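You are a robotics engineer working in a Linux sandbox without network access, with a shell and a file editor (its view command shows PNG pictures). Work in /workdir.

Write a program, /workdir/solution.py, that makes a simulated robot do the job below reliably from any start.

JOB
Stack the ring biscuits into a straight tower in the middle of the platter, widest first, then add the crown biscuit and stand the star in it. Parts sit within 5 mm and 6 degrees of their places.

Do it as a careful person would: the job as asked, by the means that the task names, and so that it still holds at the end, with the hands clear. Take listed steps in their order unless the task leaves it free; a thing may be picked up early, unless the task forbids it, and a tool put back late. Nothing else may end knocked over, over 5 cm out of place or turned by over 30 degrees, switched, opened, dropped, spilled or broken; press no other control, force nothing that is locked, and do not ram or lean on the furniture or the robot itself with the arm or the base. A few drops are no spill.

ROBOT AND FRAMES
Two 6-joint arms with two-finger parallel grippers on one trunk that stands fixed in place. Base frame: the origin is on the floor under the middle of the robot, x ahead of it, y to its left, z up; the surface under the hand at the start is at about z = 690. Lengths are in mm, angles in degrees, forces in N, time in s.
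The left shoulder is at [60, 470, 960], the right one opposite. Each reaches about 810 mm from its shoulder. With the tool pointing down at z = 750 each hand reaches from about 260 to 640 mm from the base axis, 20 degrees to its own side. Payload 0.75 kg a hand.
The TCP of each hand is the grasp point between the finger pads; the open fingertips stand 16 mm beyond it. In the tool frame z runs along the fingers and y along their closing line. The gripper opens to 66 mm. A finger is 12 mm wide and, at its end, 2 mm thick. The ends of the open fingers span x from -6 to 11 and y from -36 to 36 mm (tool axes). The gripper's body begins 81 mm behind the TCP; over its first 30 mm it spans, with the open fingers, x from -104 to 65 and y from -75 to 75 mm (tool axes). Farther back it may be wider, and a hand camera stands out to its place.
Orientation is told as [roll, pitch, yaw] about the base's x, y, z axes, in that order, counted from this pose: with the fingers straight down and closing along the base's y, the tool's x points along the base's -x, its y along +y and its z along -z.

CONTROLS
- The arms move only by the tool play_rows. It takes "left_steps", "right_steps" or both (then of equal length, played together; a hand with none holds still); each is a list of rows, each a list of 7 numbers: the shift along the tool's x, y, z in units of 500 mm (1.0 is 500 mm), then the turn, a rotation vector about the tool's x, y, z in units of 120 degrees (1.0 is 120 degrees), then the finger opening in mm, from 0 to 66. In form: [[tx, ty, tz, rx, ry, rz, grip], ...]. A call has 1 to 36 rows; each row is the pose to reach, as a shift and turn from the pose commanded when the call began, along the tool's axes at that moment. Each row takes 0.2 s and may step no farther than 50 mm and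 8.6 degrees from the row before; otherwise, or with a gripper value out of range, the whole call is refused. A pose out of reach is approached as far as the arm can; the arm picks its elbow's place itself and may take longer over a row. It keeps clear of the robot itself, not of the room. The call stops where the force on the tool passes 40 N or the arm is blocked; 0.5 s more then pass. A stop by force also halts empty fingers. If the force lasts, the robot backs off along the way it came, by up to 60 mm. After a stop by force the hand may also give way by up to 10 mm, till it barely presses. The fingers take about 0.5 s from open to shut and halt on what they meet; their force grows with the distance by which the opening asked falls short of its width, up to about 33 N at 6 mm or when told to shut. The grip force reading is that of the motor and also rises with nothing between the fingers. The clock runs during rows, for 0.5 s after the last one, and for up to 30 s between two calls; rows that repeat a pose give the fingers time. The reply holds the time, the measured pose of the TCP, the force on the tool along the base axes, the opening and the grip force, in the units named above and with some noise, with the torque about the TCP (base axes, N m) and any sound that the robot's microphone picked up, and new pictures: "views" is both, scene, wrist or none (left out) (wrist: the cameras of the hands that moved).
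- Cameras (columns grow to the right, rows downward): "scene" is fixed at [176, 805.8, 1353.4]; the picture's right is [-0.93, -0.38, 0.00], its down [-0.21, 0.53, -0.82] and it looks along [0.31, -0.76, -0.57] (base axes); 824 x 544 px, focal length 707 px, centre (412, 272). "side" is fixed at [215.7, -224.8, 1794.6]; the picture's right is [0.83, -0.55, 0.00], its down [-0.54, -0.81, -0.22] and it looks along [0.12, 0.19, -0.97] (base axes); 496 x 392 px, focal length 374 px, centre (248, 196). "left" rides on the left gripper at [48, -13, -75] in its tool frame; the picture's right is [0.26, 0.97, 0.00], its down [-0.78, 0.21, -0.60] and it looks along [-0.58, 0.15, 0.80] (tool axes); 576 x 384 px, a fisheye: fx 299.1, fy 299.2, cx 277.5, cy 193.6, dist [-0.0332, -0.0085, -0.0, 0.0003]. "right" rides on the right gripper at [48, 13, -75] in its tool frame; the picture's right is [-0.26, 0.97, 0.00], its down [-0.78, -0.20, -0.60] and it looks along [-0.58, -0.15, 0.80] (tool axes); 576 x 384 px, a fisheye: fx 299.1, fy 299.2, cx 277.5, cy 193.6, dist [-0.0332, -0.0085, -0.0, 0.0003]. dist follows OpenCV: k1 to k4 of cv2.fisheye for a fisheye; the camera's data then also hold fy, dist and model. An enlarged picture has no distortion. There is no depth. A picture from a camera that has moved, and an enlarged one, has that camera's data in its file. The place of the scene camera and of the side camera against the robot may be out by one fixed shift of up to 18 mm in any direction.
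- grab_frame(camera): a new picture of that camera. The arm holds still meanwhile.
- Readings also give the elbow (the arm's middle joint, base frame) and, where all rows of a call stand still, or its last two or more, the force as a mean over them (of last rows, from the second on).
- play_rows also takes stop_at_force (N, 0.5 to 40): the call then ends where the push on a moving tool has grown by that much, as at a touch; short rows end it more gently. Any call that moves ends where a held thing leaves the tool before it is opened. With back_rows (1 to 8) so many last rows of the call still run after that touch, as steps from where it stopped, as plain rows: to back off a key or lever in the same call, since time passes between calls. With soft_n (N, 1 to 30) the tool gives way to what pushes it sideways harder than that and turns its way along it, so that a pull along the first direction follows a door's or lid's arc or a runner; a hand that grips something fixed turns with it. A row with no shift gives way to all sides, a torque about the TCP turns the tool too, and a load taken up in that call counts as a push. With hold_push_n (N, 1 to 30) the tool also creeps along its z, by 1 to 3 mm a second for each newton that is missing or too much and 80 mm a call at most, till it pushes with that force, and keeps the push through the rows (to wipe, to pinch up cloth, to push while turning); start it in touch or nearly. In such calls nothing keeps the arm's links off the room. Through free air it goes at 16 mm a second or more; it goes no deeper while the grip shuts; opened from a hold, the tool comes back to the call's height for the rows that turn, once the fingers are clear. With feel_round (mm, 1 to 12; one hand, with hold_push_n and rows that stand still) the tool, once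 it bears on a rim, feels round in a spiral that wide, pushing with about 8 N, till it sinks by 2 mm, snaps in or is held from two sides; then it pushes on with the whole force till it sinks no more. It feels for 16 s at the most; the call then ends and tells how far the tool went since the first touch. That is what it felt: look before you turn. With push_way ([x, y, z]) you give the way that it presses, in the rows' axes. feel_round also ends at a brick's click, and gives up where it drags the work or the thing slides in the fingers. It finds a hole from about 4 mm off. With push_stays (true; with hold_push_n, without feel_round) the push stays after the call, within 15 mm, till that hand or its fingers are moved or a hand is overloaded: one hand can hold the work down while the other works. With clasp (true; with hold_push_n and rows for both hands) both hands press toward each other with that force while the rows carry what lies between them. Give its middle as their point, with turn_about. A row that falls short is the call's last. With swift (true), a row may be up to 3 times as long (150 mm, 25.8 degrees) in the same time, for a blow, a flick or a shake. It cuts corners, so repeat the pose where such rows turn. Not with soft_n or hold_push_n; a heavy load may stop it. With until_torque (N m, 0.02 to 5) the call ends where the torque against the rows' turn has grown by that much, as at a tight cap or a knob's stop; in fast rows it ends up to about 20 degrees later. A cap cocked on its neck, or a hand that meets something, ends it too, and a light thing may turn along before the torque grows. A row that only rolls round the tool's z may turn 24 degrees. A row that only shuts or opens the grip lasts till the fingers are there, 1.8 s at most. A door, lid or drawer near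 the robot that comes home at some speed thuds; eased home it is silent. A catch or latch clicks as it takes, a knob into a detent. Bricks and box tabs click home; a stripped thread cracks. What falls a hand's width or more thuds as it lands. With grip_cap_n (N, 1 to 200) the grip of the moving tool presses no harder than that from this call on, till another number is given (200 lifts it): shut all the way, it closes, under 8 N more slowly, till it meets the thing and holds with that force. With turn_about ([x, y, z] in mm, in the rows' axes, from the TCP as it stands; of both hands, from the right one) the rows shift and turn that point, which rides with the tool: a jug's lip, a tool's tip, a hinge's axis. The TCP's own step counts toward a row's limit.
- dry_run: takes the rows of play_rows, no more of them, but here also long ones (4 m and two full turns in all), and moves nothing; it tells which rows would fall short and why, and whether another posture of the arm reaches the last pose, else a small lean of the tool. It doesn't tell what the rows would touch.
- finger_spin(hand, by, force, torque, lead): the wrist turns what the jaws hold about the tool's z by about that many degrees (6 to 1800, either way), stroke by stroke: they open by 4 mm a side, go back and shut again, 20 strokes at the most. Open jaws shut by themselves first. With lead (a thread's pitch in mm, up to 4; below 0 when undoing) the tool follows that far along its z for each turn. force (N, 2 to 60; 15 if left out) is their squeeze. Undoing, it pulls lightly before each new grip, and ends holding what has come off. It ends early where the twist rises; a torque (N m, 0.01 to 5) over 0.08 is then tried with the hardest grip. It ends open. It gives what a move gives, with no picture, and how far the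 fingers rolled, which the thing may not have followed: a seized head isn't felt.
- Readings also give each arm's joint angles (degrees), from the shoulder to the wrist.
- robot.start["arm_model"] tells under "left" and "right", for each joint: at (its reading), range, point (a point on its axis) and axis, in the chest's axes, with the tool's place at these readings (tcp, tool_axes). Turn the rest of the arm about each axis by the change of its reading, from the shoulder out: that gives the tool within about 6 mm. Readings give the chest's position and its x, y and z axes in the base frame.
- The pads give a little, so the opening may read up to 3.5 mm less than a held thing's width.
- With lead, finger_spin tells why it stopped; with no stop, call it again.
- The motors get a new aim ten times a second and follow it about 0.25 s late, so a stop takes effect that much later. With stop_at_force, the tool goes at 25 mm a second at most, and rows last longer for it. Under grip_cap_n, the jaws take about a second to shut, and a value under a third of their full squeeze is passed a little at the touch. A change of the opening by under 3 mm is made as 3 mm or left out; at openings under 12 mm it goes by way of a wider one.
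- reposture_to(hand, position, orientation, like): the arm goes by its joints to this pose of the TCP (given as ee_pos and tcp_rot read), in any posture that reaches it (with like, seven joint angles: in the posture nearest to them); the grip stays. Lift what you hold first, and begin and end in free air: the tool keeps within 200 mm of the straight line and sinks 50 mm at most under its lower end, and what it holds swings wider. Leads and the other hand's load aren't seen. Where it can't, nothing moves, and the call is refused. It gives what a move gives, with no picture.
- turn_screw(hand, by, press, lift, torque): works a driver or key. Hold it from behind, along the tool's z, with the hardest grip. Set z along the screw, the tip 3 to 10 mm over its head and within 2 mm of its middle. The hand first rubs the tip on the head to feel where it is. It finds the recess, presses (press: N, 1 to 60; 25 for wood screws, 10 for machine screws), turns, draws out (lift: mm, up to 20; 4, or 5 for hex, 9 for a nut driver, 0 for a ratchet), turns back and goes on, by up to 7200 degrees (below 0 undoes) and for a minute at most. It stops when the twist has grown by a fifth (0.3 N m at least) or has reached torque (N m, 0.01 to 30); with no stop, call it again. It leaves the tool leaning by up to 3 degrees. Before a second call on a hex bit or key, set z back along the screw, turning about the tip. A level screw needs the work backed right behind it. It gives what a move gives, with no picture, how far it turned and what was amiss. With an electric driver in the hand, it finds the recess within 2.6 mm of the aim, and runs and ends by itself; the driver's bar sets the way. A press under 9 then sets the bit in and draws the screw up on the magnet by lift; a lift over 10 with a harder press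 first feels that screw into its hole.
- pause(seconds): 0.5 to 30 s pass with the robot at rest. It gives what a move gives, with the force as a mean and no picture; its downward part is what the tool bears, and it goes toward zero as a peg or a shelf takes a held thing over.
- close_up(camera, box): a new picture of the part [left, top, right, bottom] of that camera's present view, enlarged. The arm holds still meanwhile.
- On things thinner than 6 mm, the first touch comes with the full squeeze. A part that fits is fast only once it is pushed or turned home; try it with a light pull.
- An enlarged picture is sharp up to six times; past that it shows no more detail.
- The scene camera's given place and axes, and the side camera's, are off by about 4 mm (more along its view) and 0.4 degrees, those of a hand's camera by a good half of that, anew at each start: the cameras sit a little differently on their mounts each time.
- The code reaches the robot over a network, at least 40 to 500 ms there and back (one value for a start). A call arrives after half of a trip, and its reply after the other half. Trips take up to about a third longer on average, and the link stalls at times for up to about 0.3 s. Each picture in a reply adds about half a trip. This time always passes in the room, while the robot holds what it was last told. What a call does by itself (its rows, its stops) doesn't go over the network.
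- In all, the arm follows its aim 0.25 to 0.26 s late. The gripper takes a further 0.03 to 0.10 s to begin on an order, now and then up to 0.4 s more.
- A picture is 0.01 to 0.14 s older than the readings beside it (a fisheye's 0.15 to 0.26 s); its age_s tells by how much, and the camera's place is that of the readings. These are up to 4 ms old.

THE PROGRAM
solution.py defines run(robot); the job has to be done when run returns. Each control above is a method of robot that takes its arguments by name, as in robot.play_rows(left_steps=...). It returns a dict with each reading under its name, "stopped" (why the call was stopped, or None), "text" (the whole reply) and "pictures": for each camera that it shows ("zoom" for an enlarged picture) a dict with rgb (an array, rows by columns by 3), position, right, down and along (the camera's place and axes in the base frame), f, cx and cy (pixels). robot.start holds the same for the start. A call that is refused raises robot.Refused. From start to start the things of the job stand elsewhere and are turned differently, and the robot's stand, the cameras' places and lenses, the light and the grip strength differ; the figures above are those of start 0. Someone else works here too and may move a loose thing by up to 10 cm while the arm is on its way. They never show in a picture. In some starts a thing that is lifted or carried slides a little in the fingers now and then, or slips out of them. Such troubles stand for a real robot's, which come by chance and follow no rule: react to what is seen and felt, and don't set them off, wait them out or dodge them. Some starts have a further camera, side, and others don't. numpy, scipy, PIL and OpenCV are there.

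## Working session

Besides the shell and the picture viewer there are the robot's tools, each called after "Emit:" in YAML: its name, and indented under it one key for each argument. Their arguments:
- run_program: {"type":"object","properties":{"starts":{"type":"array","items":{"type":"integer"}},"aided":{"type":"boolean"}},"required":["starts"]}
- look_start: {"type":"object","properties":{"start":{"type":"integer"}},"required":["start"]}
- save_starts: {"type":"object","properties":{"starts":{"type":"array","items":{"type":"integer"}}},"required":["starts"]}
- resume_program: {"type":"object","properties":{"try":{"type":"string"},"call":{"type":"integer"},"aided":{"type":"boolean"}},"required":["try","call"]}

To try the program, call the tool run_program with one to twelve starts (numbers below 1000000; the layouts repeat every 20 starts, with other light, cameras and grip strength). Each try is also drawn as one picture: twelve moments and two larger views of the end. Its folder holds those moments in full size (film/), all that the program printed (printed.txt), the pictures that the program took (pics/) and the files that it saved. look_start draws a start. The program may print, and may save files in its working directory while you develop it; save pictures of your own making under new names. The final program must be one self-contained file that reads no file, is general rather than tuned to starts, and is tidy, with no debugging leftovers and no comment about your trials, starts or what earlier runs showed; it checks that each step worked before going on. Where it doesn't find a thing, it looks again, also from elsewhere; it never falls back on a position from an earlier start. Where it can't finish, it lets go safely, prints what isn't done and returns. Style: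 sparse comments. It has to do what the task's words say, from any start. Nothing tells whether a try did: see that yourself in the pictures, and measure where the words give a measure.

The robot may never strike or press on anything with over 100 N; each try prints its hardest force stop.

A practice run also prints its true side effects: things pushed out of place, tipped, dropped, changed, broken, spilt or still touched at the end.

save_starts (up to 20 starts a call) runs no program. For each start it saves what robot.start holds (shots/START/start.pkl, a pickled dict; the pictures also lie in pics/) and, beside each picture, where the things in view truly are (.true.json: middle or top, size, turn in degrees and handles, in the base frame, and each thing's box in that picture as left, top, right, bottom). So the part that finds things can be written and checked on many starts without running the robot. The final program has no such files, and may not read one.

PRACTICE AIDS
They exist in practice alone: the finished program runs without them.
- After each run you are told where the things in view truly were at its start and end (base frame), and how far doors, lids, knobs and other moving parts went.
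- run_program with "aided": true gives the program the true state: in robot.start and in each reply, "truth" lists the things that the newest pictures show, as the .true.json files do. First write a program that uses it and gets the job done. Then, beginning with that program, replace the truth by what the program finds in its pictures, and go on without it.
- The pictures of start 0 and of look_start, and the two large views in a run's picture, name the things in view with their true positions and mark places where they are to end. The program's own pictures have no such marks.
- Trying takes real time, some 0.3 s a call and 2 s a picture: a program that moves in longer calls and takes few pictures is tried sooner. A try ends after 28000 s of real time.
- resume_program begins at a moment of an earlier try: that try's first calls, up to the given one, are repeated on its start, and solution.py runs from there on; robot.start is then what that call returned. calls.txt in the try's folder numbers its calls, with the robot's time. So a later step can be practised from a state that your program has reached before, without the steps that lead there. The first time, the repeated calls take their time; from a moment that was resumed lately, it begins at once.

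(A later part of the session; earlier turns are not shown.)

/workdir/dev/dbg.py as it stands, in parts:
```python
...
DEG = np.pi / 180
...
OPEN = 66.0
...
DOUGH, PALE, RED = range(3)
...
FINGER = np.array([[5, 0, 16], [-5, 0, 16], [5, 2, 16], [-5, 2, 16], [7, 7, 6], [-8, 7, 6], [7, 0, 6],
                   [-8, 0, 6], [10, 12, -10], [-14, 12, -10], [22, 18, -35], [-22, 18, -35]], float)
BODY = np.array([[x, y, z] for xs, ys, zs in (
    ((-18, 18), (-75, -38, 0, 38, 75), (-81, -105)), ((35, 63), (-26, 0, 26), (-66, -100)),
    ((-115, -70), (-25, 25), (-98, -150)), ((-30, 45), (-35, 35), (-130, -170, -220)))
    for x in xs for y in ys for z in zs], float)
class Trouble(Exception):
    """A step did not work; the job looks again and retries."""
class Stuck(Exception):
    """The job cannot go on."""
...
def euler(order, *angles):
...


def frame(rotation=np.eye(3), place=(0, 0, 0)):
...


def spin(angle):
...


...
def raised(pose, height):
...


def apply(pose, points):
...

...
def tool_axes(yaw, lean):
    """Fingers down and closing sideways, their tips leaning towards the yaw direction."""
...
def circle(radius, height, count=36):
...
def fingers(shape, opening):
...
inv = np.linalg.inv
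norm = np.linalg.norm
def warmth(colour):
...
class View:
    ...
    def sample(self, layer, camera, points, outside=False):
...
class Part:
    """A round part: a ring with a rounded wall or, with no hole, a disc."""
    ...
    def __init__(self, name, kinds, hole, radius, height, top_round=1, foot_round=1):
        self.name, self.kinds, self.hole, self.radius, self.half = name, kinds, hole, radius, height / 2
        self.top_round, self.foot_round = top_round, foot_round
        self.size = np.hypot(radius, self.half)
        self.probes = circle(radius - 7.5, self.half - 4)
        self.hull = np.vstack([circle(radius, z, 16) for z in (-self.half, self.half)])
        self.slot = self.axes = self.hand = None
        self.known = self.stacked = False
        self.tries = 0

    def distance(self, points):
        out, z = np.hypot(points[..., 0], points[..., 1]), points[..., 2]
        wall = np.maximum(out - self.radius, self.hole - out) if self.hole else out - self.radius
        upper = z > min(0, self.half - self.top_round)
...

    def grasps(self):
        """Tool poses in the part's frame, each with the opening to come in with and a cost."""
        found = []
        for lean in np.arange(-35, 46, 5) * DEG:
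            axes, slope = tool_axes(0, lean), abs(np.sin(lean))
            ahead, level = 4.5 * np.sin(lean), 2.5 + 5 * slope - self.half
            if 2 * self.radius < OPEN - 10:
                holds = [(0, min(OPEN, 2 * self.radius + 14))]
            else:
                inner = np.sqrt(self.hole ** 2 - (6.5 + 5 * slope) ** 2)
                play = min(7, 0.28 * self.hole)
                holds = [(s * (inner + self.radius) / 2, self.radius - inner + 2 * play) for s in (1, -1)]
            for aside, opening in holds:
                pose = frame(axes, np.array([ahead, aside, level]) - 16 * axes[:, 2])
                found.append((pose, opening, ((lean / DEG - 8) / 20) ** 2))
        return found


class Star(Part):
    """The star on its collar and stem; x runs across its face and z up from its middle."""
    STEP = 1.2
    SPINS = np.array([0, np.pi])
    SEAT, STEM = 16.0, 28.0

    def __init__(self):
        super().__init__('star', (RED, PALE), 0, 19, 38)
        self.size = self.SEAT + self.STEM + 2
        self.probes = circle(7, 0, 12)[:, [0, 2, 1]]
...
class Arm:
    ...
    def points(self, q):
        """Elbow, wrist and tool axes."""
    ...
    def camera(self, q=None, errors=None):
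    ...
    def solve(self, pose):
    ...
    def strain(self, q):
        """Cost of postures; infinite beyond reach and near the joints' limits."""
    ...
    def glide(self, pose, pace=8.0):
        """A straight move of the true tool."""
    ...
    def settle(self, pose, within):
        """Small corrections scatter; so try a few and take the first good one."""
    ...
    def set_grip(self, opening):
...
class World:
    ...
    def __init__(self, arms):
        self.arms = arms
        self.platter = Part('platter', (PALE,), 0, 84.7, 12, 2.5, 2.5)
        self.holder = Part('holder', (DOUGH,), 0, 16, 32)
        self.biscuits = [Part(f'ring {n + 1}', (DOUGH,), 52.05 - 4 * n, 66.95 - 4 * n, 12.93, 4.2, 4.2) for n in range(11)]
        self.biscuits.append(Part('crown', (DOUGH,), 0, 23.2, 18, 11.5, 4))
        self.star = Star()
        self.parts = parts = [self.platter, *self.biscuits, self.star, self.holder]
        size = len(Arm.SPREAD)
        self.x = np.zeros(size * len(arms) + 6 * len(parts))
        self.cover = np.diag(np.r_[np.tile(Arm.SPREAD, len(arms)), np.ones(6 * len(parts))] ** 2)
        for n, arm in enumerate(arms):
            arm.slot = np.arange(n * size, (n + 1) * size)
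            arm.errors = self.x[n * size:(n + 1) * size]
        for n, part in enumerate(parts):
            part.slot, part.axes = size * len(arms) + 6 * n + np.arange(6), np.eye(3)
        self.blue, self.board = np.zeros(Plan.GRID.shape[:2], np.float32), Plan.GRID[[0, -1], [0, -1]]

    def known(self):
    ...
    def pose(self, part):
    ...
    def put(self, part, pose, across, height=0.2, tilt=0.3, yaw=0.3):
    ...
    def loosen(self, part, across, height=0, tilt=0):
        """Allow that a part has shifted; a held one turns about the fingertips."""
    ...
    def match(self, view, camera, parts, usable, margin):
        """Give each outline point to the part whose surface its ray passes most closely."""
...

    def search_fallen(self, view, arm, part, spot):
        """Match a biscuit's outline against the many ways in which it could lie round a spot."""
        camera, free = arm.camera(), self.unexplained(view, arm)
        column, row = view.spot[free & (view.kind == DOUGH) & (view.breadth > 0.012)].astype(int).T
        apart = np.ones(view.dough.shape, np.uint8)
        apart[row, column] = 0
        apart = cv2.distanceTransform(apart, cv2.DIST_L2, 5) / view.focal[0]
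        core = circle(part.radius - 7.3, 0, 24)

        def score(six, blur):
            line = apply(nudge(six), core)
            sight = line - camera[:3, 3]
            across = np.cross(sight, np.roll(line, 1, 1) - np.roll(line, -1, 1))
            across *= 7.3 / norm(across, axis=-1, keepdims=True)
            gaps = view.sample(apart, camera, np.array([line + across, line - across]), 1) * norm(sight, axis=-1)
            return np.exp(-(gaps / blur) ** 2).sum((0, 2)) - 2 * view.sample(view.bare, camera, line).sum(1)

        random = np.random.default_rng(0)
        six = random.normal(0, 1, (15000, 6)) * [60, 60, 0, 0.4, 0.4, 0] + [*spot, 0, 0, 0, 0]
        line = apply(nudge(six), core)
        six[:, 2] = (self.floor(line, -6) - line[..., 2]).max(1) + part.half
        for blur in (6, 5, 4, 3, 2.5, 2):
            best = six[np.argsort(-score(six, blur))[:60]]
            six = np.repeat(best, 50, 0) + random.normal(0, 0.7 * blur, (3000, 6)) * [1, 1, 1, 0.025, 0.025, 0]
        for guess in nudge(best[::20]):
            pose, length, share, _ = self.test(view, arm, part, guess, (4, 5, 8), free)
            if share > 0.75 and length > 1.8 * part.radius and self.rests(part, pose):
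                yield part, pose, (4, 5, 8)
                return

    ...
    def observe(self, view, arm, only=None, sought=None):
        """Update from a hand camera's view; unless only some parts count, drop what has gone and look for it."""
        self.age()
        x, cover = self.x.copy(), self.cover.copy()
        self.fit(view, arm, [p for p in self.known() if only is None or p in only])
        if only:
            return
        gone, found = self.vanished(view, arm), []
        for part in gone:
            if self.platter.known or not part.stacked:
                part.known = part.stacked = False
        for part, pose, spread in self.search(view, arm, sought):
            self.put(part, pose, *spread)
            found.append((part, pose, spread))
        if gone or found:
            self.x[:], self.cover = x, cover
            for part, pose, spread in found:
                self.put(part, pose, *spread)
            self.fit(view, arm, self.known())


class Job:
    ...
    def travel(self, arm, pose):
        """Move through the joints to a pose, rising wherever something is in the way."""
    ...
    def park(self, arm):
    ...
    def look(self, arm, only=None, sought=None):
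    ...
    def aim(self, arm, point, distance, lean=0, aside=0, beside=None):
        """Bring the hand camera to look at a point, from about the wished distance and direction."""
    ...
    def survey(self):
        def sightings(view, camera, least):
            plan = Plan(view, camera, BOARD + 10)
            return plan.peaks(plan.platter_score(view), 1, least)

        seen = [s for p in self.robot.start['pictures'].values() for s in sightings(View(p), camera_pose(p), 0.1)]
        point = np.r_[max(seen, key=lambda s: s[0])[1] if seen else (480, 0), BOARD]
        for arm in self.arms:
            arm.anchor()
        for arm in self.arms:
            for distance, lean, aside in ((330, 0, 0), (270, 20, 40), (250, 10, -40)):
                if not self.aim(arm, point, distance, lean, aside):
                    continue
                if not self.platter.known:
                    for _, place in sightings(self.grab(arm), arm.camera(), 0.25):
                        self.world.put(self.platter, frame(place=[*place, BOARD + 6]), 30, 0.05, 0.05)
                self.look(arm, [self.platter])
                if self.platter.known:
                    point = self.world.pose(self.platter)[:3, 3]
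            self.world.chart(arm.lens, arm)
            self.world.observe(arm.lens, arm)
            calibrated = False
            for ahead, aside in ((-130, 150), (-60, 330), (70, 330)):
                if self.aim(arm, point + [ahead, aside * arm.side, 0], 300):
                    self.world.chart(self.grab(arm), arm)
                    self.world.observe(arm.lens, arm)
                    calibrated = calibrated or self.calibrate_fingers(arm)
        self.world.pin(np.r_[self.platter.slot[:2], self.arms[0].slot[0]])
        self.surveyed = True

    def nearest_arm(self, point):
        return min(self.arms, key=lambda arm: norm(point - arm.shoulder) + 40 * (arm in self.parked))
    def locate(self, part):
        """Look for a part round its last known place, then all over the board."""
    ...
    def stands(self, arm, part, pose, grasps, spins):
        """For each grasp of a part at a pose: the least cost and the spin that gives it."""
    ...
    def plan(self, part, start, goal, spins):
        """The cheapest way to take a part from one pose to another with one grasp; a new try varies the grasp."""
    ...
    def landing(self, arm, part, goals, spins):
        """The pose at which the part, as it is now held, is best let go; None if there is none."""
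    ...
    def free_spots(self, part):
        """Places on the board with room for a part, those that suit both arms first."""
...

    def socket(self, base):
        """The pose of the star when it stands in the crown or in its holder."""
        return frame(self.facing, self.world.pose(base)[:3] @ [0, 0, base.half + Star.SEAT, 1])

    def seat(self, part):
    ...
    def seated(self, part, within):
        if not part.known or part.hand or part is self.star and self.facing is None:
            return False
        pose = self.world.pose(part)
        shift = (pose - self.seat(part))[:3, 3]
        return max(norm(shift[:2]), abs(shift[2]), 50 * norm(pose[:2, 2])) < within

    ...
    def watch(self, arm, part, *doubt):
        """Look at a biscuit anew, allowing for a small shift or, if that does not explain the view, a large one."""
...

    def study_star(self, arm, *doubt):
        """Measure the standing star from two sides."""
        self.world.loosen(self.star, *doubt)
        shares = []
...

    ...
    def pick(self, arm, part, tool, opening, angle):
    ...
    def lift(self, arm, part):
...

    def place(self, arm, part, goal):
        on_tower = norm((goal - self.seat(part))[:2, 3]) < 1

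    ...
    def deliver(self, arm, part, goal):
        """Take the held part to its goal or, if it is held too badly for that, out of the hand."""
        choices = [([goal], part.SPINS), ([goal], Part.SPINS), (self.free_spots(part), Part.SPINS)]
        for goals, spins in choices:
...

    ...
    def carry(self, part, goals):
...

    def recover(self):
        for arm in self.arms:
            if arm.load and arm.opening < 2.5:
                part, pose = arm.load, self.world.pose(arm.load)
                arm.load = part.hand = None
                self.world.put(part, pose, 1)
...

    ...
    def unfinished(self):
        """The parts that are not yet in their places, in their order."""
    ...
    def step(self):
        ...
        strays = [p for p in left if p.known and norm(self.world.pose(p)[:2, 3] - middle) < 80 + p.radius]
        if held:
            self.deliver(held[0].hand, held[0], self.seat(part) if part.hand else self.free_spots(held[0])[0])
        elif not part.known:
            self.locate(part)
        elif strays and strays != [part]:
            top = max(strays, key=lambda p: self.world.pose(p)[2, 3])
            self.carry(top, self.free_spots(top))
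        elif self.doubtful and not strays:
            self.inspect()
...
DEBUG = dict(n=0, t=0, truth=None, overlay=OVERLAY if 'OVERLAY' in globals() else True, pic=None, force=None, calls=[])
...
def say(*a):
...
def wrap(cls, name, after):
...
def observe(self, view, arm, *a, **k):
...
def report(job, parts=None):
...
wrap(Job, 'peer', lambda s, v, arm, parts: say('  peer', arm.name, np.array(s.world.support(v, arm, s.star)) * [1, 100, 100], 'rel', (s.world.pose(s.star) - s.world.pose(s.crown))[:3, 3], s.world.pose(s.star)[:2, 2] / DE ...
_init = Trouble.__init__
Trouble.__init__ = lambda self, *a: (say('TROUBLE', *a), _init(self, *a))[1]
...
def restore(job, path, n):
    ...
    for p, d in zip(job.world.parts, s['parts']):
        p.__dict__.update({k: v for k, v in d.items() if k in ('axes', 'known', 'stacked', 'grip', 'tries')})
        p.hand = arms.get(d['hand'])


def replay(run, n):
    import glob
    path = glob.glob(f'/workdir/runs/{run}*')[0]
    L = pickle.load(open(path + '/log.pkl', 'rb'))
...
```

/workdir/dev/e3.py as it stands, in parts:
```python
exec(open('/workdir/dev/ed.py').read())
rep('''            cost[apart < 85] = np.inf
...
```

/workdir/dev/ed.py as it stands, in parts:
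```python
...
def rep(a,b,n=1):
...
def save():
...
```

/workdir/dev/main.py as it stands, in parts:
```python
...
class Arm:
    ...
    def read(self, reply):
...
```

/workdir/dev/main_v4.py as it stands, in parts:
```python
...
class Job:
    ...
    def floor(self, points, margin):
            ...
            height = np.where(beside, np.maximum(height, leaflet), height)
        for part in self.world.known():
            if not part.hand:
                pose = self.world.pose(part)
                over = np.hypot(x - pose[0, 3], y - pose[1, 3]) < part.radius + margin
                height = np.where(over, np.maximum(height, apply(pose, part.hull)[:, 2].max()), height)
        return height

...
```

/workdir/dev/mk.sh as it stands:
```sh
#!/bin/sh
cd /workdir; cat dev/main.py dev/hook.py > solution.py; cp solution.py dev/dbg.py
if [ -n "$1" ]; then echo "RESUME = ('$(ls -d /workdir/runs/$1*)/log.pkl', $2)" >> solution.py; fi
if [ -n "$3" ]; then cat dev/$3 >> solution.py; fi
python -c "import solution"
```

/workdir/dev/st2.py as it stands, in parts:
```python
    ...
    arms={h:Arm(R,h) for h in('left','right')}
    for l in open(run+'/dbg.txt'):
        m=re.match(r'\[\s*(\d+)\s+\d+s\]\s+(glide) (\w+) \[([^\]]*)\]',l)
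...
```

View /workdir/dev/m.png

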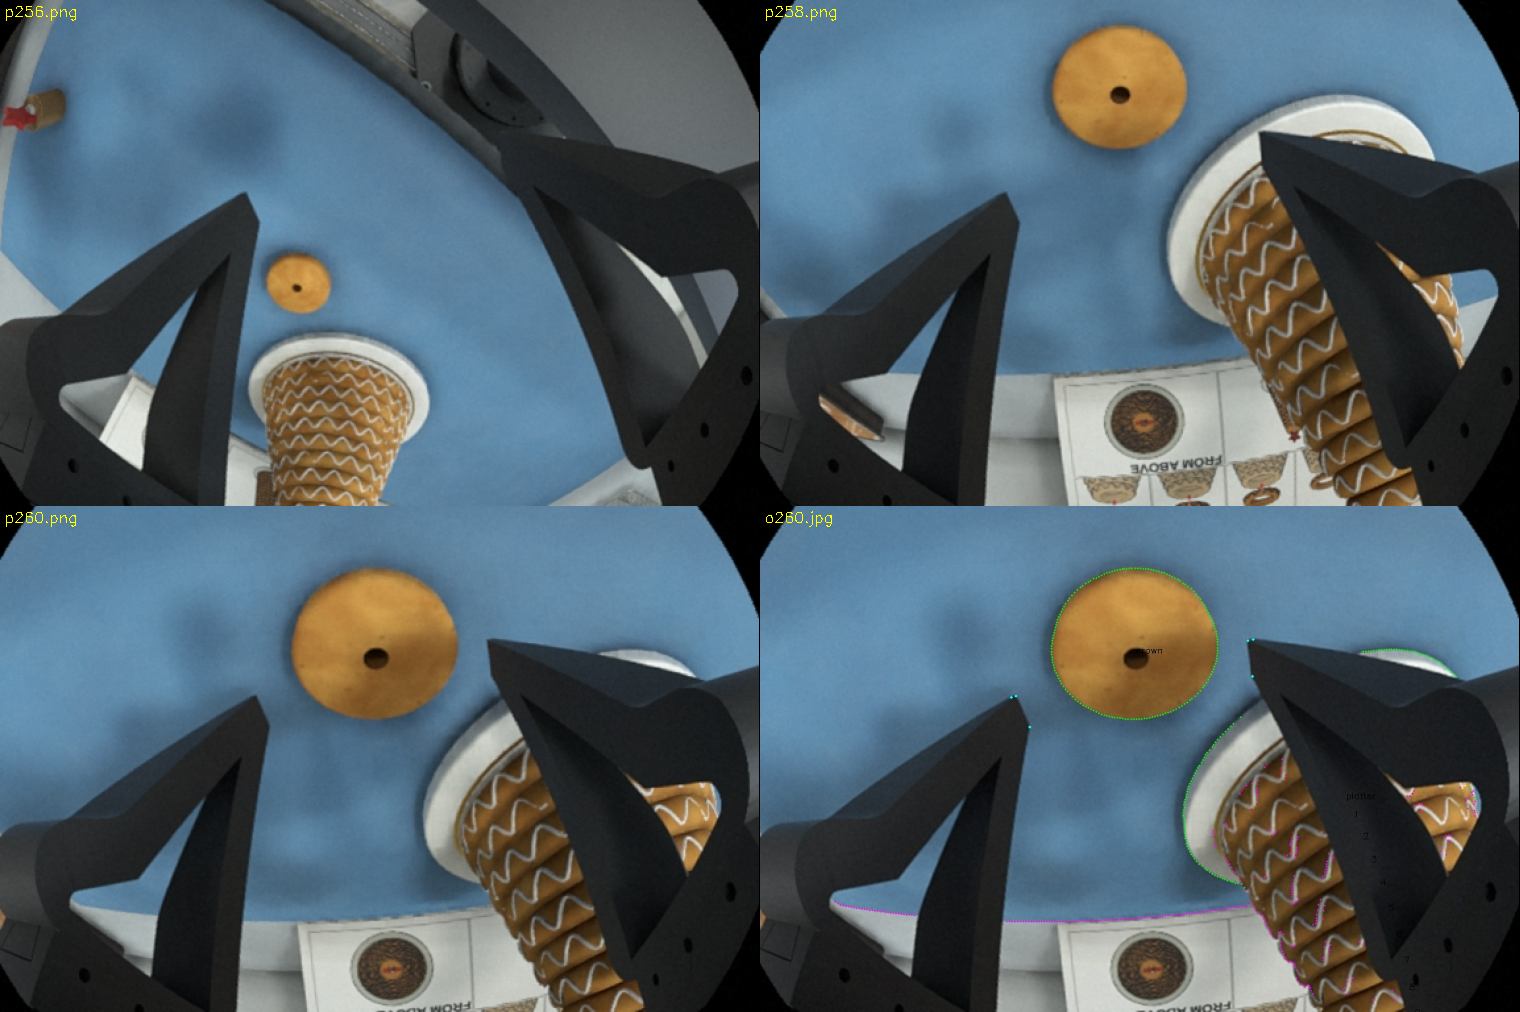

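```bash
cd /workdir/dev; cat > ic2.py <<'EOF'
from dbg import *
import dbg,sys,glob,re
dbg.say=lambda *a:None
DEBUG['overlay']=False
def icing(part,view,camera,pose):
    probes=circle(part.radius-0.7,4.6,360)
    toward=inv(pose)[:3]@camera[:,3]
    probes=probes[(probes[:,:2]@toward[:2])>0.5*part.radius*norm(toward[:2])]
    pts=apply(pose,probes)
    iced=view.sample(warmth(view.image)<0.2,camera,pts)[~view.sample(view.dark,camera,pts,True)]
    return iced.mean() if len(iced)>40 else np.nan
def hole(part,view,camera,pose):
    z=np.arange(-1,14,0.25)
    light=view.sample(view.image.mean(2),camera,apply(pose,np.outer(z,[0,0,1])),0)
    w=np.maximum(0.75*np.percentile(light,85)-light,0)
    return (w@z)/(w.sum()+1e-6),w.sum()/4
for run in sys.argv[1:]:
    path=glob.glob('/workdir/runs/'+run+'*')[0]
    out={}
    for l in open(path+'/dbg.txt'):
        m=re.match(r'\[ *(\d+).*watch (ring \d+|crown)',l)
        if not m: continue
        if m[2]!='crown' and m[2] not in('ring 1','ring 6','ring 11'): continue
        n=int(m[1])
        try: job,arm,view=replay(run,n)
        except KeyError: continue
        part=[p for p in job.world.parts if p.name==m[2]][0]
        if part.hand: continue
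        if m[2]=='crown': job.world.loosen(part,3,5,2)
        job.world.observe(view,arm)
        P,c=job.world.pose(part),arm.camera()
        t=inv(P)[:3]@c[:,3];ang=np.arctan2(norm(t[:2]),t[2])/DEG
        v='%.1f/%.0f'%hole(part,view,c,P) if m[2]=='crown' else '%.2f'%icing(part,view,c,P)
        out.setdefault(m[2],[]).append('%d:%s@%.0f,%.0f'%(n,v,ang,norm(t)))
    for k,v in out.items(): print(run,k,*v)
EOF
python ic2.py 022_start106 022_start100 022_start101 022_start102 022_start104 022_start105 2>&1 | cut -c1-420
```

```text
022_start106 ring 1 40:nan@36,147 42:0.51@51,115 56:0.30@47,181
022_start106 ring 6 130:nan@37,139 132:0.37@52,105 145:0.32@47,181
022_start106 ring 11 217:nan@38,134 219:0.25@54,101 232:0.27@47,183 580:0.29@31,142 582:0.26@43,105 595:0.32@36,178 849:0.23@31,145 851:0.28@44,106 865:0.34@37,178 929:0.26@28,146 931:0.24@39,107 944:0.35@37,179 1009:0.30@25,146 1011:0.15@36,106 1024:0.30@37,178
022_start106 crown 235:4.9/121@23,145 237:7.1/653@31,108 258:3.5/604@23,138 260:2.4/351@33,110 296:3.5/452@38,172 298:2.9/574@37,173 300:3.4/311@37,173 302:3.0/473@29,135 304:3.5/300@40,101 319:3.0/478@38,171 552:3.3/464@23,143 554:3.1/494@31,104 578:3.3/624@38,171 607:3.5/514@23,138 609:3.0/493@33,103 647:3.7/474@38,172 649:2.9/513@37,174 651:3.6/307@37,171 653:3.6/562@23,138 655:3.1/496@31,101 671:2.8/457@37,173 67
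022_start100 ring 1 40:nan@36,156 42:0.48@49,123 55:0.30@47,181
022_start100 ring 6 145:nan@34,152 147:0.30@47,117 162:0.32@47,181
022_start100 ring 11 235:0.35@36,147 237:0.41@50,113 250:0.36@47,181
022_start100 crown 252:6.0/283@37,144 254:7.2/134@49,114 260:6.2/310@37,144 262:7.3/137@49,114 275:7.2/185@47,180
022_start101 ring 1 40:0.48@28,155 42:0.47@40,115 56:0.29@37,179
022_start101 ring 6 147:0.29@25,150 149:0.30@34,109 164:0.39@36,178
022_start101 ring 11 264:0.31@26,145 266:0.32@37,106 280:0.31@36,178
022_start101 crown 282:5.5/237@30,139 284:6.9/236@41,107 297:6.4/237@37,177
022_start102 ring 1 40:nan@42,146 42:0.49@58,118 58:0.33@46,230
022_start102 ring 6 175:0.23@46,149 177:0.27@59,118 190:0.30@46,231
022_start102 ring 11 292:nan@41,135 294:0.33@59,105 315:0.29@57,181 317:0.25@58,184 319:0.32@58,185 322:0.30@30,145 324:0.29@42,108 338:0.33@36,177
022_start102 crown 340:6.4/399@31,141 342:0.0/0@41,109 349:6.3/402@30,141 351:8.0/674@41,109 365:7.0/250@47,179
022_start104 ring 1 40:nan@32,155 42:0.52@44,119 57:0.32@36,179
022_start104 ring 6 136:nan@33,147 138:0.27@44,110 151:0.31@47,180
022_start104 ring 11 227:0.33@4,159 229:0.42@6,113 244:0.34@47,181
022_start104 crown 247:11.2/1@4,154 249:0.0/0@6,115 262:6.3/436@36,176
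022_start105 ring 1 40:0.41@28,164 42:0.50@38,126 55:0.28@36,179
022_start105 ring 6 131:0.25@23,162 133:0.23@31,120 146:0.31@36,178
022_start105 ring 11 227:0.34@4,166 229:0.35@6,121 243:0.32@36,179
022_start105 crown 246:7.9/1141@41,136 248:9.0/442@55,111 261:8.0/333@47,180
```

```bash
cd /workdir/dev; python - <<'EOF'
s=open('ic2.py').read()
a=s.index('def hole');b=s.index('for run in')
s=s[:a]+'''def hole(part,view,camera,pose):
    z=np.arange(-2,14,0.5)
    inner,outer=[view.sample(view.image.mean(2),camera,apply(pose,circle(r,0)+z[:,None,None]*[0,0,1]),0) for r in (2,5)]
    ratio=inner.mean(1)/(np.median(outer,1)+1)
    return z[ratio.argmin()],100*ratio.min()
'''+s[b:]
s=s.replace("not in('ring 1','ring 6','ring 11')","not in()").replace("        if part.hand: continue\n","        if part.hand or n>560: continue\n")
open('ic3.py','w').write(s)
EOF
python ic3.py 022_start106 022_start100 022_start101 022_start102 022_start104 022_start105 022_start109 022_start110 022_start111 022_start114 2>&1 | cut -c1-420
```

```text
022_start106 crown 235:6.0/8@23,145 237:6.0/7@31,108 258:1.5/20@23,138 260:1.5/20@33,110 296:3.5/27@38,172 298:3.0/15@37,173 300:3.5/34@37,173 302:2.0/16@29,135 304:3.5/24@40,101 319:3.0/26@38,171 552:1.5/14@23,143 554:3.0/19@31,104
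022_start100 crown 252:6.0/40@37,144 254:7.0/45@49,114 260:6.0/36@37,144 262:7.0/45@49,114 275:7.5/48@47,180
022_start101 crown 282:6.0/25@30,139 284:6.5/18@41,107 297:6.5/41@37,177
022_start102 crown 340:6.5/12@31,141 342:11.5/99@41,109 349:6.5/12@30,141 351:7.0/10@41,109 365:7.5/44@47,179
022_start104 crown 247:-2.0/8@4,154 249:-2.0/7@6,115 262:6.0/29@36,176
022_start105 crown 246:6.5/10@41,136 248:8.0/20@55,111 261:7.5/34@47,180
022_start109 crown 265:6.5/9@28,148 267:6.5/8@37,114 280:6.5/29@36,176
022_start110 crown 287:6.0/22@32,148 289:6.5/37@43,116 303:6.5/31@37,176
022_start111 crown 295:4.0/33@22,149 297:5.0/45@30,114 312:6.5/36@36,176
022_start114 crown 282:4.5/25@21,144 284:5.0/42@30,109 298:6.0/32@36,175
```

```bash
cd /workdir/dev; cat ed.py; python - <<'EOF'
exec(open('/workdir/dev/ed.py').read())
rep("""        self.known = self.stacked = False
        self.tries = 0

    def distance(self, points):
        out, z = np.hypot(points[..., 0], points[..., 1]), points[..., 2]
""","""        self.known = self.stacked = self.examined = False
        self.up, self.tries = 1, 0

    def distance(self, points):
        out, z = np.hypot(points[..., 0], points[..., 1]), points[..., 2] * self.up
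""")
rep("""    def grasps(self):
        \"\"\"Tool poses in the part's frame""","""    def uprightness(self, view, camera, pose):
        \"\"\"A vote from -1 to 1; an upright ring has icing on its upper shoulder.\"\"\"
        shoulder, toward = circle(self.radius - 0.7, 4.6, 360), (inv(pose) @ camera)[:2, 3]
        shoulder = apply(pose, shoulder[shoulder[:, :2] @ toward > 0.5 * self.radius * norm(toward)])
        iced = ~view.sample(view.dough, camera, shoulder)[~view.sample(view.dark, camera, shoulder, True)]
        return np.clip(iced.mean() / 0.11 - 1, -1, 1) if len(iced) > 40 else 0

    def grasps(self):
        \"\"\"Tool poses in the part's frame""")
rep("""class Star(Part):
""","""class Crown(Part):
    def __init__(self):
        super().__init__('crown', (DOUGH,), 0, 23.2, 18, 11.5, 4)

    def uprightness(self, view, camera, pose):
        \"\"\"The mouth of the hole lies higher over the rim on the domed face than on the flat one.\"\"\"
        heights = np.arange(-2, 14, 0.5)
        inner, outer = [view.sample(view.image.mean(2), camera, apply(pose, [circle(r, z) for z in heights]), 0)
                        for r in (2, 5)]
        contrast = inner.mean(1) / (np.median(outer, 1) + 1)
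        return np.clip((heights[contrast.argmin()] - 5.2) / 2, -1, 1) if 0 < contrast.min() < 0.7 else 0


class Star(Part):
""")
rep("self.biscuits.append(Part('crown', (DOUGH,), 0, 23.2, 18, 11.5, 4))","self.biscuits.append(Crown())")
rep("< 6\n\n    def search_fallen","< 9\n\n    def search_fallen")
rep("""            self.put(part, pose, *spread)
            found.append((part, pose, spread))
""","""            self.put(part, pose, *spread)
            part.examined = part not in self.biscuits or part.stacked
            found.append((part, pose, spread))
""")
rep("""        self.surveyed = True

""","""        for part in self.world.known():
            part.examined = True
        self.surveyed = True

""")
rep("""        if not part.known or part.hand or part is self.star and self.facing is None:
            return False
""","""        if not (part.known and part.examined) or part.hand or part.up < 0 or part is self.star and self.facing is None:
            return False
""")
rep("""    def socket(self, base):
""","""    def meeting(self, giver, taker, part, grasps, costs):
        \"\"\"Where the hands best pass a held part on: its pose there, its turn to the far face, the grasp's number.\"\"\"
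        hold = inv(self.world.grip(part))
        busy = cKDTree(apply(hold, fingers(FINGER, giver.opening + 6)))
        ways = [(frame(euler('XZ', np.pi, angle)), n) for n in np.flatnonzero(costs < costs.min() + 1.5)
                for angle in np.arange(0, 360, 30) * DEG]
        ways = [(over, n) for over, n in ways
                if busy.query(apply(over @ grasps[n][0], fingers(FINGER, grasps[n][1])))[0].min() > 14]
        if not ways:
            raise Stuck(f'{part.name} cannot be turned over')
        takes, extra = np.array([over @ grasps[n][0] for over, n in ways]), costs[[n for _, n in ways]]
        spread = np.array([100, 90, 60, 50 * DEG, 50 * DEG, np.pi])
        trial = self.random.uniform(-1, 1, (20000, 6)) * spread + [420, 0, 990, giver.side * np.pi / 2, np.pi / 2, 0]
        way = self.random.integers(len(ways), size=len(trial))
        for shrink in (0.2, 0.1, 0.05, 0):
            poses = frame(euler('ZYZ', *trial[:, 3:].T), trial[:, :3])
            cost = extra[way] + self.cost(giver, poses @ hold, OPEN) + ((trial[:, 2] - 900) / 120) ** 2
            cost += sum(self.cost(taker, poses @ frame(place=[0, 0, -d]) @ takes[way], OPEN) for d in (0, 100)) / 2
            best = np.repeat(np.argsort(cost)[:40], 60)
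            trial, way = trial[best] + shrink * spread * self.random.uniform(-1, 1, (len(best), 6)), way[best]
        if not np.isfinite(cost.min()):
            raise Stuck(f'{part.name} cannot be turned over')
        return poses[best[0]], *ways[way[0]]

    def socket(self, base):
""")
rep("""    def study_star(self, arm, *doubt):
""","""    def examine(self, part):
        \"\"\"Find out which way up a biscuit lies that has been out of sight.\"\"\"
        arm, votes, part.up = self.nearest_arm(self.world.pose(part)[:3, 3]), 0, 1
        depth = 6 if part is self.crown else 0.5
        self.world.loosen(part, 2, depth, 1)
        for aside in (0, 50, -50, 90, -90):
            if part.known and abs(votes) < 1.5 and self.aim(arm, self.world.pose(part)[:3, 3], 150, 30, aside):
                length, share, _ = self.watch(arm, part, 0.5)
                if length > 1.5 * part.radius and share > 0.6:
                    votes += part.uprightness(arm.lens, arm.camera(), self.world.pose(part))
        part.examined = True
        if part.known and votes < -0.5:
            part.up = -1
            self.watch(arm, part, 1, depth, 1)

    def study_star(self, arm, *doubt):
""")
rep("""    def place(self, arm, part, goal):
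""","""    def hand_over(self, giver, part):
        \"\"\"Turn a held biscuit over by passing it to the other hand, which takes it from the far face.\"\"\"
        def grasp(distance):
            return self.world.pose(part) @ over @ raised(tool, distance)

        taker, grasps = self.arms[giver is self.arms[0]], part.grasps()
        spot = min(self.free_spots(part), key=lambda spot: norm(spot[:3, 3] - taker.shoulder))
        costs, angles = self.stands(taker, part, spot, grasps, Part.SPINS)
        pose, over, n = self.meeting(giver, taker, part, grasps, costs)
        tool, opening, _ = grasps[n]
        self.travel(giver, pose @ inv(self.world.grip(part)))
        taker.grip, taker.taken = OPEN, spot @ spin(angles[n]) @ tool
        self.travel(taker, grasp(100))
        try:
            for distance in (60, 2 * part.half + 8, 0):
                self.world.loosen(part, 0.5, 0.5, 1)
                self.look(taker, [part])
                taker.grip = opening
                taker.glide(grasp(distance), 5)
            taker.settle(grasp(0), 1.5)
            taker.set_grip(0)
            if taker.opening < 2.5:
                raise Trouble(f'{part.name} was not passed on')
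            grip = inv(taker.tool()) @ self.world.pose(part) @ over
            giver.load, taker.load, part.hand, part.up = None, part, taker, -part.up
            self.world.put(part, grip, 2, 2, 3)
        finally:
            empty = giver if taker.load else taker
            empty.set_grip(min(OPEN, empty.opening + 14))
            empty.glide(empty.tool() @ frame(place=[0, 0, -80]), 5)
            self.park(empty)
        return taker

    def place(self, arm, part, goal):
""")
rep("""        choices = [([goal], part.SPINS)""","""        if part.up < 0:
            arm = self.hand_over(arm, part)
        choices = [([goal], part.SPINS)""")
rep("""    def recover(self):
        for arm in self.arms:
""","""    def recover(self):
        reply = self.robot.pause(seconds=1)
        for arm in self.arms:
            arm.read(reply)
""")
rep("""            self.locate(part)
        elif strays and strays != [part]:
""","""            self.locate(part)
        elif unsure:
            self.examine(unsure[0])
        elif strays and strays != [part]:
""")
rep("""        if held:
            self.deliver(""","""        unsure = [p for p in strays + [part] if not p.examined]
        if held:
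            self.deliver(""")
save()
EOF
python - <<'EOF'
s=open('/workdir/dev/hook.py').read()
s=s.replace("if k in ('axes', 'known', 'stacked', 'grip', 'tries')})","if k in ('axes', 'known', 'stacked', 'grip', 'tries', 'up', 'examined')})\n        p.examined = d.get('examined', True)")
s=s.replace("_init = Trouble.__init__","""wrap(Job, 'examine', lambda s, r, part: (say('EXAMINED', part.name, part.up), report(s, [part])))
for cls in (Part, Crown):
    wrap(cls, 'uprightness', lambda s, r, *a: say('  vote', s.name, r))
wrap(Job, 'meeting', lambda s, r, giver, taker, part, grasps, costs: say('MEET', part.name, r[0][:3, 3], r[0][:3, 2] * 100, 'lean %.0f' % (np.arcsin(grasps[r[2]][0][0, 2]) / DEG), giver.name, giver.solve(r[0] @ inv(s.world.grip(part))) / DEG, taker.solve(r[0] @ r[1] @ grasps[r[2]][0]) / DEG))
wrap(Job, 'hand_over', lambda s, r, giver, part: (say('PASSED', part.name, part.up), report(s, [part])))
_init = Trouble.__init__""")
open('/workdir/dev/hook.py','w').write(s)
EOF
cat > /workdir/dev/flip.py <<'EOF'

FLIPS = FLIPS if 'FLIPS' in globals() else ['ring 1', 'ring 2', 'crown', 'ring 11', 'ring 7']
_step = Job.step


def step(self):
    if self.surveyed and FLIPS:
        part = [p for p in self.order if p.name == FLIPS[0]][0]
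        if part.known and not part.hand:
            FLIPS.pop(0)
            home = self.world.pose(part)
            _, arm, tool, opening, angle, _ = self.plan(part, home, home, Part.SPINS)
            self.pick(arm, part, tool, opening, angle)
            self.lift(arm, part)
            arm = self.hand_over(arm, part)
            self.place(arm, part, self.landing(arm, part, self.free_spots(part), Part.SPINS))
            part.known, part.up = False, 1
            say('FLIPPED', part.name)
            self.locate(part)
            self.examine(part)
            if BACK:
                self.carry(part, self.free_spots(part) if part is not self.unfinished()[0] else [self.seat(part)])
            return False
    if STOP and self.surveyed and not FLIPS and not any(p.hand for p in self.order):
        return True
    return _step(self)


BACK = STOP = True
Job.step = step
EOF
cd /workdir; sh dev/mk.sh; cd dev; cat > h2.py <<'EOF'
from dbg import *
import dbg,time
job,arm,view=replay('022_start101',40)
W=job.world
shape=np.vstack([BODY,fingers(FINGER,OPEN)])
def chain(a,q):
    e,w,ax=a.points(q)
    return np.concatenate([np.linspace(e,w,8,axis=-2),np.linspace(w,w+ax[...,2]*(a.links[2]-90),6,axis=-2)],-2)
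for giver,taker in (job.arms,job.arms[::-1]):
  for part in (job.crown,W.biscuits[10],W.biscuits[7],W.biscuits[0]):
    home=W.pose(part);grasps=part.grasps()
    for gi in job.random.choice(len(grasps),3):
        tool,op,_=grasps[gi]
        part.hand=giver;W.put(part,inv(tool),1);giver.opening=op-14
        spot=min(job.free_spots(part), key=lambda spot: norm(spot[:3, 3] - taker.shoulder))
        t=time.time()
        costs,angles=job.stands(taker,part,spot,grasps,Part.SPINS)
        pose,over,n=job.meeting(giver,taker,part,grasps,costs)
        qg=giver.solve(pose@tool);g=lambda d:pose@over@raised(grasps[n][0],d)
        qp=taker.solve(frame(tool_axes(0, 0), [350, taker.side * 450, 980]))
        path=taker.tool(np.linspace(qp,taker.solve(g(100)),40))
        G=cKDTree(np.vstack([apply(pose@tool,shape),apply(pose,part.hull),chain(giver,qg)]))
        qg2=giver.solve(pose@tool@frame(place=[0,0,-80]));qp2=giver.solve(frame(tool_axes(0, 0), [350, giver.side * 450, 980]))
        T=cKDTree(np.vstack([apply(g(0),shape),apply(pose,part.hull),chain(taker,taker.solve(g(0)))]))
        print('    giver lean %.0f'%(np.arcsin(tool[0,2])/DEG),'t %.1f'%(time.time()-t),'gaps %.0f %.0f'%(G.query(apply(path,shape))[0].min(),T.query(apply(giver.tool(np.linspace(qg2,qp2,40)),shape))[0].min()),'strain %.1f %.1f %.1f %.1f'%(giver.strain(qg),giver.strain(qg2),taker.strain(taker.solve(g(0))),taker.strain(taker.solve(g(100)))))
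        part.hand=None;W.put(part,home,1)
EOF
python h2.py 2>&1 | cut -c1-200
```

```text
s=open('/workdir/dev/main.py').read()
def rep(a,b,n=1):
    global s
    assert s.count(a)==n,(a,s.count(a))
    s=s.replace(a,b)
def between(a,b):
    i=s.index(a)
    return s[i:s.index(b,i)]
def swap(a,b,new):
    rep(between(a,b),new)
def save():
    open('/workdir/dev/main.py','w').write(s)
[ 40     0s] MEET crown [445.3  75.5 934.2] [ 70.3  58.7 -40.2] lean -25 left [-22.9  53.2  63.1 -80.2  94.4 -31.4] [52.2 40.5 61.9  8.1 34.6 32.2]
    giver lean 35 t 1.7 gaps 85 58 strain 0.9 1.3 0.1 0.1
[ 40     0s] MEET crown [397.8  57.9 925.7] [ 62.2  67.8 -39.1] lean -25 left [-27.4  55.5  75.8 -97.1  99.9  -6.2] [55.3 33.  75.7  5.4 30.4 19.1]
    giver lean 15 t 1.7 gaps 85 63 strain 1.3 1.1 0.0 0.1
[ 40     0s] MEET crown [373.7 110.5 938. ] [ 57.7  69.5 -42.9] lean -20 left [-24.7  53.9  85.4 -97.6 112.2   1.7] [60.7 38.1 65.4 -2.  33.3 27.1]
    giver lean 5 t 1.7 gaps 85 53 strain 1.3 1.1 0.1 0.1
[ 40     0s] MEET ring 11 [395.4  90.9 940.7] [ 61.8  60.4 -50.2] lean -20 left [-23.5  43.7  80.1 -77.7  93.2 -37.2] [55.8 35.7 69.7 13.4 30.8 41.1]
    giver lean 40 t 1.7 gaps 90 60 strain 0.9 0.9 0.2 0.2
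[ 40     0s] MEET ring 11 [355.4  83.7 951.4] [ 40.9  80.1 -43.6] lean -20 left [-29.8  59.2  63.4 -89.6 119.5  58.5] [62.  30.5 75.4 -7.4 32.2 -5.4]
    giver lean -30 t 1.7 gaps 90 64 strain 1.3 inf 0.0 0.0
[ 40     0s] MEET ring 11 [332.3 -42.1 945.4] [-40.   87.5  27.4] lean -20 left [-62.9  20.7  90.1   7.3  28.4   4.9] [ 33.2  55.5  70.3  93.9 108.8 -46.1]
    giver lean -35 t 1.7 gaps 90 63 strain 0.0 0.0 1.4 1.2
[ 40     0s] MEET ring 8 [377.1 102.8 934.5] [ 42.1  62.9 -65.4] lean -5 left [-22.1  41.   96.1 -82.6  97.9 -40.1] [57.2 37.2 66.7  0.4 34.4  4.8]
    giver lean 40 t 1.8 gaps 92 53 strain 1.0 0.9 0.0 0.0
[ 40     0s] MEET ring 8 [383.4 -80.8 933.6] [-45.6  77.4  44. ] lean 10 left [-62.1  31.1  77.    1.9  26.6  -4.3] [ 25.6  52.3  83.1 108.3 104.1  -5.9]
    giver lean -20 t 1.9 gaps 77 65 strain 0.1 0.0 1.6 1.4
[ 40     0s] MEET ring 8 [358.5  68.6 937.9] [ 44.6  64.2 -62.4] lean -5 left [ -29.3   54.3   85.3 -110.7  106.   -11.7] [ 64.7  29.5  80.7 -15.3  27.1  21.4]
    giver lean 15 t 1.8 gaps 91 57 strain 1.7 1.5 0.1 0.1
Traceback (most recent call last):
  File "/workdir/dev/h2.py", line 18, in <module>
    pose,over,n=job.meeting(giver,taker,part,grasps,costs)
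                ~~~~~~~~~~~^^^^^^^^^^^^^^^^^^^^^^^^^^^^^^^
  File "/workdir/dev/dbg.py", line 1615, in new
    r = old(self, *a, **k)
  File "/workdir/dev/dbg.py", line 1114, in meeting
    raise Stuck(f'{part.name} cannot be turned over')
dbg.Stuck: ring 1 cannot be turned over
```

```bash
cd /workdir/dev; python - <<'EOF'
exec(open('/workdir/dev/ed.py').read())
rep("""            cost = extra[way] + self.cost(giver, poses @ hold, OPEN) + ((trial[:, 2] - 900) / 120) ** 2
            cost += sum(self.cost(taker, poses @ frame(place=[0, 0, -d]) @ takes[way], OPEN) for d in (0, 100)) / 2
""","""            cost = extra[way] + ((trial[:, 2] - 900) / 120) ** 2
            for back in (frame(), frame(place=[0, 0, -90])):
                cost += (self.cost(giver, poses @ hold @ back, OPEN) + self.cost(taker, poses @ takes[way] @ back, OPEN)) / 2
""")
rep("def hand_over(self, giver, part):","def hand_over(self, giver, part, goals):")
rep("""        spot = min(self.free_spots(part), key=lambda spot: norm(spot[:3, 3] - taker.shoulder))
        costs, angles = self.stands(taker, part, spot, grasps, Part.SPINS)
""","""        costs, angles, spot = min(((*self.stands(taker, part, goal, grasps, Part.SPINS), goal) for goal in goals),
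                                  key=lambda stand: stand[0].min())
""")
rep("arm = self.hand_over(arm, part)","arm = self.hand_over(arm, part, [goal, *self.free_spots(part)])")
save()
s=open('hook.py').read().replace("lambda s, r, giver, part: (say('PASSED'","lambda s, r, giver, part, goals: (say('PASSED'")
open('hook.py','w').write(s)
s=open('flip.py').read().replace("self.hand_over(arm, part)","self.hand_over(arm, part, self.free_spots(part))").replace("['ring 1', 'ring 2', 'crown', 'ring 11', 'ring 7']","['crown', 'ring 11', 'ring 7']")
open('flip.py','w').write(s)
EOF
cd ..; sh dev/mk.sh; cat dev/flip.py >> solution.py; python -c "import solution"
```

```text
(no output)
```

Emit:
run_program:
  starts: [1]
  aided: true

```text
start 1: the program ran to its end; ended at 660 s after 263 calls; force stops 0; side effects: none; picture: runs/023_start1/film.png
truly, at the start (base frame, mm): ring biscuit middle [509.0, 230.0, 708.0], turned -90.0 degrees; ring biscuit middle [364.0, -160.0, 708.0], turned -50.0 degrees; ring biscuit middle [524.0, -150.0, 708.0], turned -10.0 degrees; ring biscuit middle [374.0, 375.0, 708.0], turned 30.0 degrees; ring biscuit middle [519.0, -295.0, 708.0], turned 70.0 degrees; ring biscuit middle [538.0, 441.0, 708.0], turned -153.0 degrees; ring biscuit middle [359.0, 235.0, 708.0], turned 150.0 degrees; ring biscuit middle [304.0, 5.0, 708.0], turned -170.0 degrees; ring biscuit middle [309.0, 120.0, 708.0], turned -130.0 degrees; ring biscuit middle [299.0, -270.0, 708.0], turned -90.0 degrees; ring biscuit middle [274.0, 310.0, 708.0], turned -50.0 degrees; crown biscuit middle [274.0, -85.0, 711.0], turned -90.0 degrees; sugar star middle [379.0, -330.0, 737.0], turned -90.0 degrees; cake platter middle [459.0, 40.0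, 708.0], turned -90.0 degrees; long blue board middle [409.0, 40.0, 712.0], turned -90.0 degrees; tower leaflet middle [717.0, 45.0, 823.0], turned -89.0 degrees
truly, at the end (base frame, mm): ring biscuit middle [459.0, 40.0, 720.0], turned -110.0 degrees; ring biscuit middle [364.0, -160.0, 708.0], turned -50.0 degrees; ring biscuit middle [524.0, -150.0, 708.0], turned -10.0 degrees; ring biscuit middle [374.0, 375.0, 708.0], turned 30.0 degrees; ring biscuit middle [519.0, -295.0, 708.0], turned 70.0 degrees; ring biscuit middle [538.0, 441.0, 708.0], turned -153.0 degrees; ring biscuit middle [271.0, -87.0, 708.0], turned 57.0 degrees; ring biscuit middle [304.0, 5.0, 708.0], turned -170.0 degrees; ring biscuit middle [309.0, 120.0, 708.0], turned -130.0 degrees; ring biscuit middle [299.0, -270.0, 708.0], turned -90.0 degrees; ring biscuit middle [252.0, 195.0, 708.0], turned -40.0 degrees; crown biscuit middle [370.0, -48.0, 711.0], turned 71.0 degrees; sugar star middle [379.0, -330.0, 737.0], turned -90.0 degrees; floured tray middle [508.0, -613.0, 707.0], turned -94.0 degrees
[263   660s] END cpu 39
```

```bash
cd /workdir; grep -nE "MEET|PASSED|FLIPPED|EXAMINED|vote|TROUBLE|PLACED|PICKED| true \[" runs/023_start1/dbg.txt | grep -v "watch" | cut -c1-220 | tail -62; grep -A24 -m1 MEET runs/023_start1/dbg.txt | cut -c1-200
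```

```text
66:[ 47    92s] PICKED ring 1
81:[ 56   109s] PLACED ring 1
97:[ 65   131s] PICKED crown
99:[ 65   131s] MEET crown [387.6 114.5 945.3] [-49.8 -65.1  57.3] lean 15 right [ 64.5  38.9  66.7 -32.8  29.1 -20.1] [-23.   53.7  82.9 -95.6 112.3 -43. ]
113:[ 77   174s] PASSED crown -1
128:[ 88   198s] FLIPPED crown
135:[ 93   213s]   vote crown -1.0
139:[ 95   217s]   vote crown -0.8500000000000001
142:[ 96   217s] EXAMINED crown -1
158:[104   235s] PICKED crown
160:[104   235s] MEET crown [443.  101.  950.6] [-15.6 -77.3  61.5] lean 15 right [52.4 41.8 61.2 21.8 28.4 54.2] [ -22.3   50.    92.7 -114.8   99.8  -30.8]
174:[117   277s] PASSED crown 1
189:[127   301s] PLACED crown
204:[135   317s] PICKED ring 11
206:[135   317s] MEET ring 11 [382.1 -93.  952.1] [-44.4  70.9  54.8] lean 15 left [-58.7  30.9  74.9  -5.5  27.4 -13.1] [ 25.7  50.5  90.3 107.9 106.6   7.4]
220:[147   358s] PASSED ring 11 -1
235:[157   381s] FLIPPED ring 11
241:[161   388s]   vote ring 11 -1.0
245:[163   392s]   vote ring 11 -1.0
248:[164   392s] EXAMINED ring 11 -1
264:[172   409s] PICKED ring 11
266:[172   409s] MEET ring 11 [380.5 -97.8 948.3] [ 41.5 -75.5 -50.8] lean -15 right [ 26.4  54.5  87.3 110.4 112.4  -6. ] [-55.6  31.7  76.  -29.   26.9  -5.5]
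280:[185   454s] PASSED ring 11 1
295:[194   473s] PLACED ring 11
310:[202   488s] PICKED ring 7
312:[202   488s] MEET ring 7 [359.5  66.8 961.6] [ 53.6  72.3 -43.7] lean -15 left [ -30.6   50.6   94.8 -104.3  114.1  -30.5] [ 58.1  25.5  83.4 -11.3  25.2  10.9]
326:[215   533s] PASSED ring 7 -1
341:[224   551s] FLIPPED ring 7
347:[228   559s]   vote ring 7 -1.0
351:[230   562s]   vote ring 7 -1.0
354:[231   562s] EXAMINED ring 7 -1
371:[240   589s] PICKED ring 7
373:[240   589s] MEET ring 7 [330.  106.5 944.7] [ 54.8  62.7 -55.4] lean 0 left [-26.2  47.  102.6 -91.  114.2 -27.3] [ 68.9  32.7  74.3 -42.3  27.3 -36.9]
387:[253   636s] PASSED ring 7 1
402:[262   655s] PLACED ring 7
[ 65   131s] MEET crown [387.6 114.5 945.3] [-49.8 -65.1  57.3] lean 15 right [ 64.5  38.9  66.7 -32.8  29.1 -20.1] [-23.   53.7  82.9 -95.6 112.3 -43. ]
[ 66   141s]   travel right [381.1 110.3 951.7] [ 0.4  0.2  2.5  0.1 -0.4  0.1]
[ 67   146s]   travel left [444.2 188.  887.7] [-0.   0.3  0.3 -0.  -0.2  0.1]
[ 68   146s]   look left cam [ 0.9  0.7 -2.3  0.1  0.1  0.1] + [] - [] [] 
[ 69   151s]   glide left [ 0.6  0.3 -0.6  0.1 -0.   0.1] [ 1.3 -0.2 -3.1]
[ 70   151s]   look left cam [ 0.2  0.1 -0.2 -0.  -0.  -0. ] + [] - [] [] 
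[ 71   155s]   glide left [ 0.7 -0.9 -0.4  0.  -0.2  0.1] [ 6.3 -1.9 -4.3]
[ 72   155s]   look left cam [-0.  -0.1  0.2 -0.  -0.  -0. ] + [] - [] [] 
[ 73   158s]   glide left [ 0.4 -0.  -0.1  0.1 -0.   0.2] [ 5.3 -2.1 -4.9]
[ 73   158s]   settle left [ 0.4 -0.  -0.1  0.1 -0.   0.2] [ 5.3 -2.1 -4.9]
[ 74   160s]   grip left 0 44.5 10.0
[ 75   162s]   grip right 59 58.7 0.1
[ 76   168s]   glide right [ 0.6 -0.8 -0.4 -0.2  0.1 -0.1] [3.4 6.8 0.8]
[ 77   174s]   travel right [ 350. -450.  980.] [-0.1 -0.6  0.   0.1 -0.1 -0. ]
[ 77   174s] PASSED crown -1
[ 77   174s]     crown known [386.8 116.2 949.4] tilt 127.7 ('true', [391.0, 125.0, 958.0], 56, [927.0, 988.0])
[ 79   184s]   travel left [363.7 -52.4 753.4] [ 0.9 -0.2 -0.2 -0.1 -0.   0.3]
[ 80   184s]   look left cam [-0.3 -0.3  0.6 -0.   0.   0. ] + [] - [] [('crown', array([ 4.5,  0. , -2.8]))] 
[ 80   184s]   watch crown [ 85.8 100.   72.2] [363.3 -50.9 744.8] [-3.9  5.3] true ([369.0, -44.0, 745.0], 176, -168.0)
[ 81   187s]   glide left [-0.6 -0.6 -0.3  0.   0.3  0.1] [-4.8  7.5  1.7]
[ 82   187s]   look left cam [-0.2 -0.   0.1  0.1  0.   0.1] + [] - [] [] 
[ 82   187s]   watch crown [ 94.5 100.   88.9] [364.2 -55.2 722. ] [0.6 0.7] true ([370.0, -48.0, 722.0], 178, -169.0)
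[ 83   190s]   glide left [ 2.  -1.2  0.9 -0.5 -0.3 -0. ] [-1.4  2.8  1.6]
[ 84   191s]   settle left [ 0.4  0.7 -1.3 -0.4 -0.2 -0.1] [  6.9 -10.7  -0.2]
[ 85   193s]   grip left 55 55.4 0.2
```

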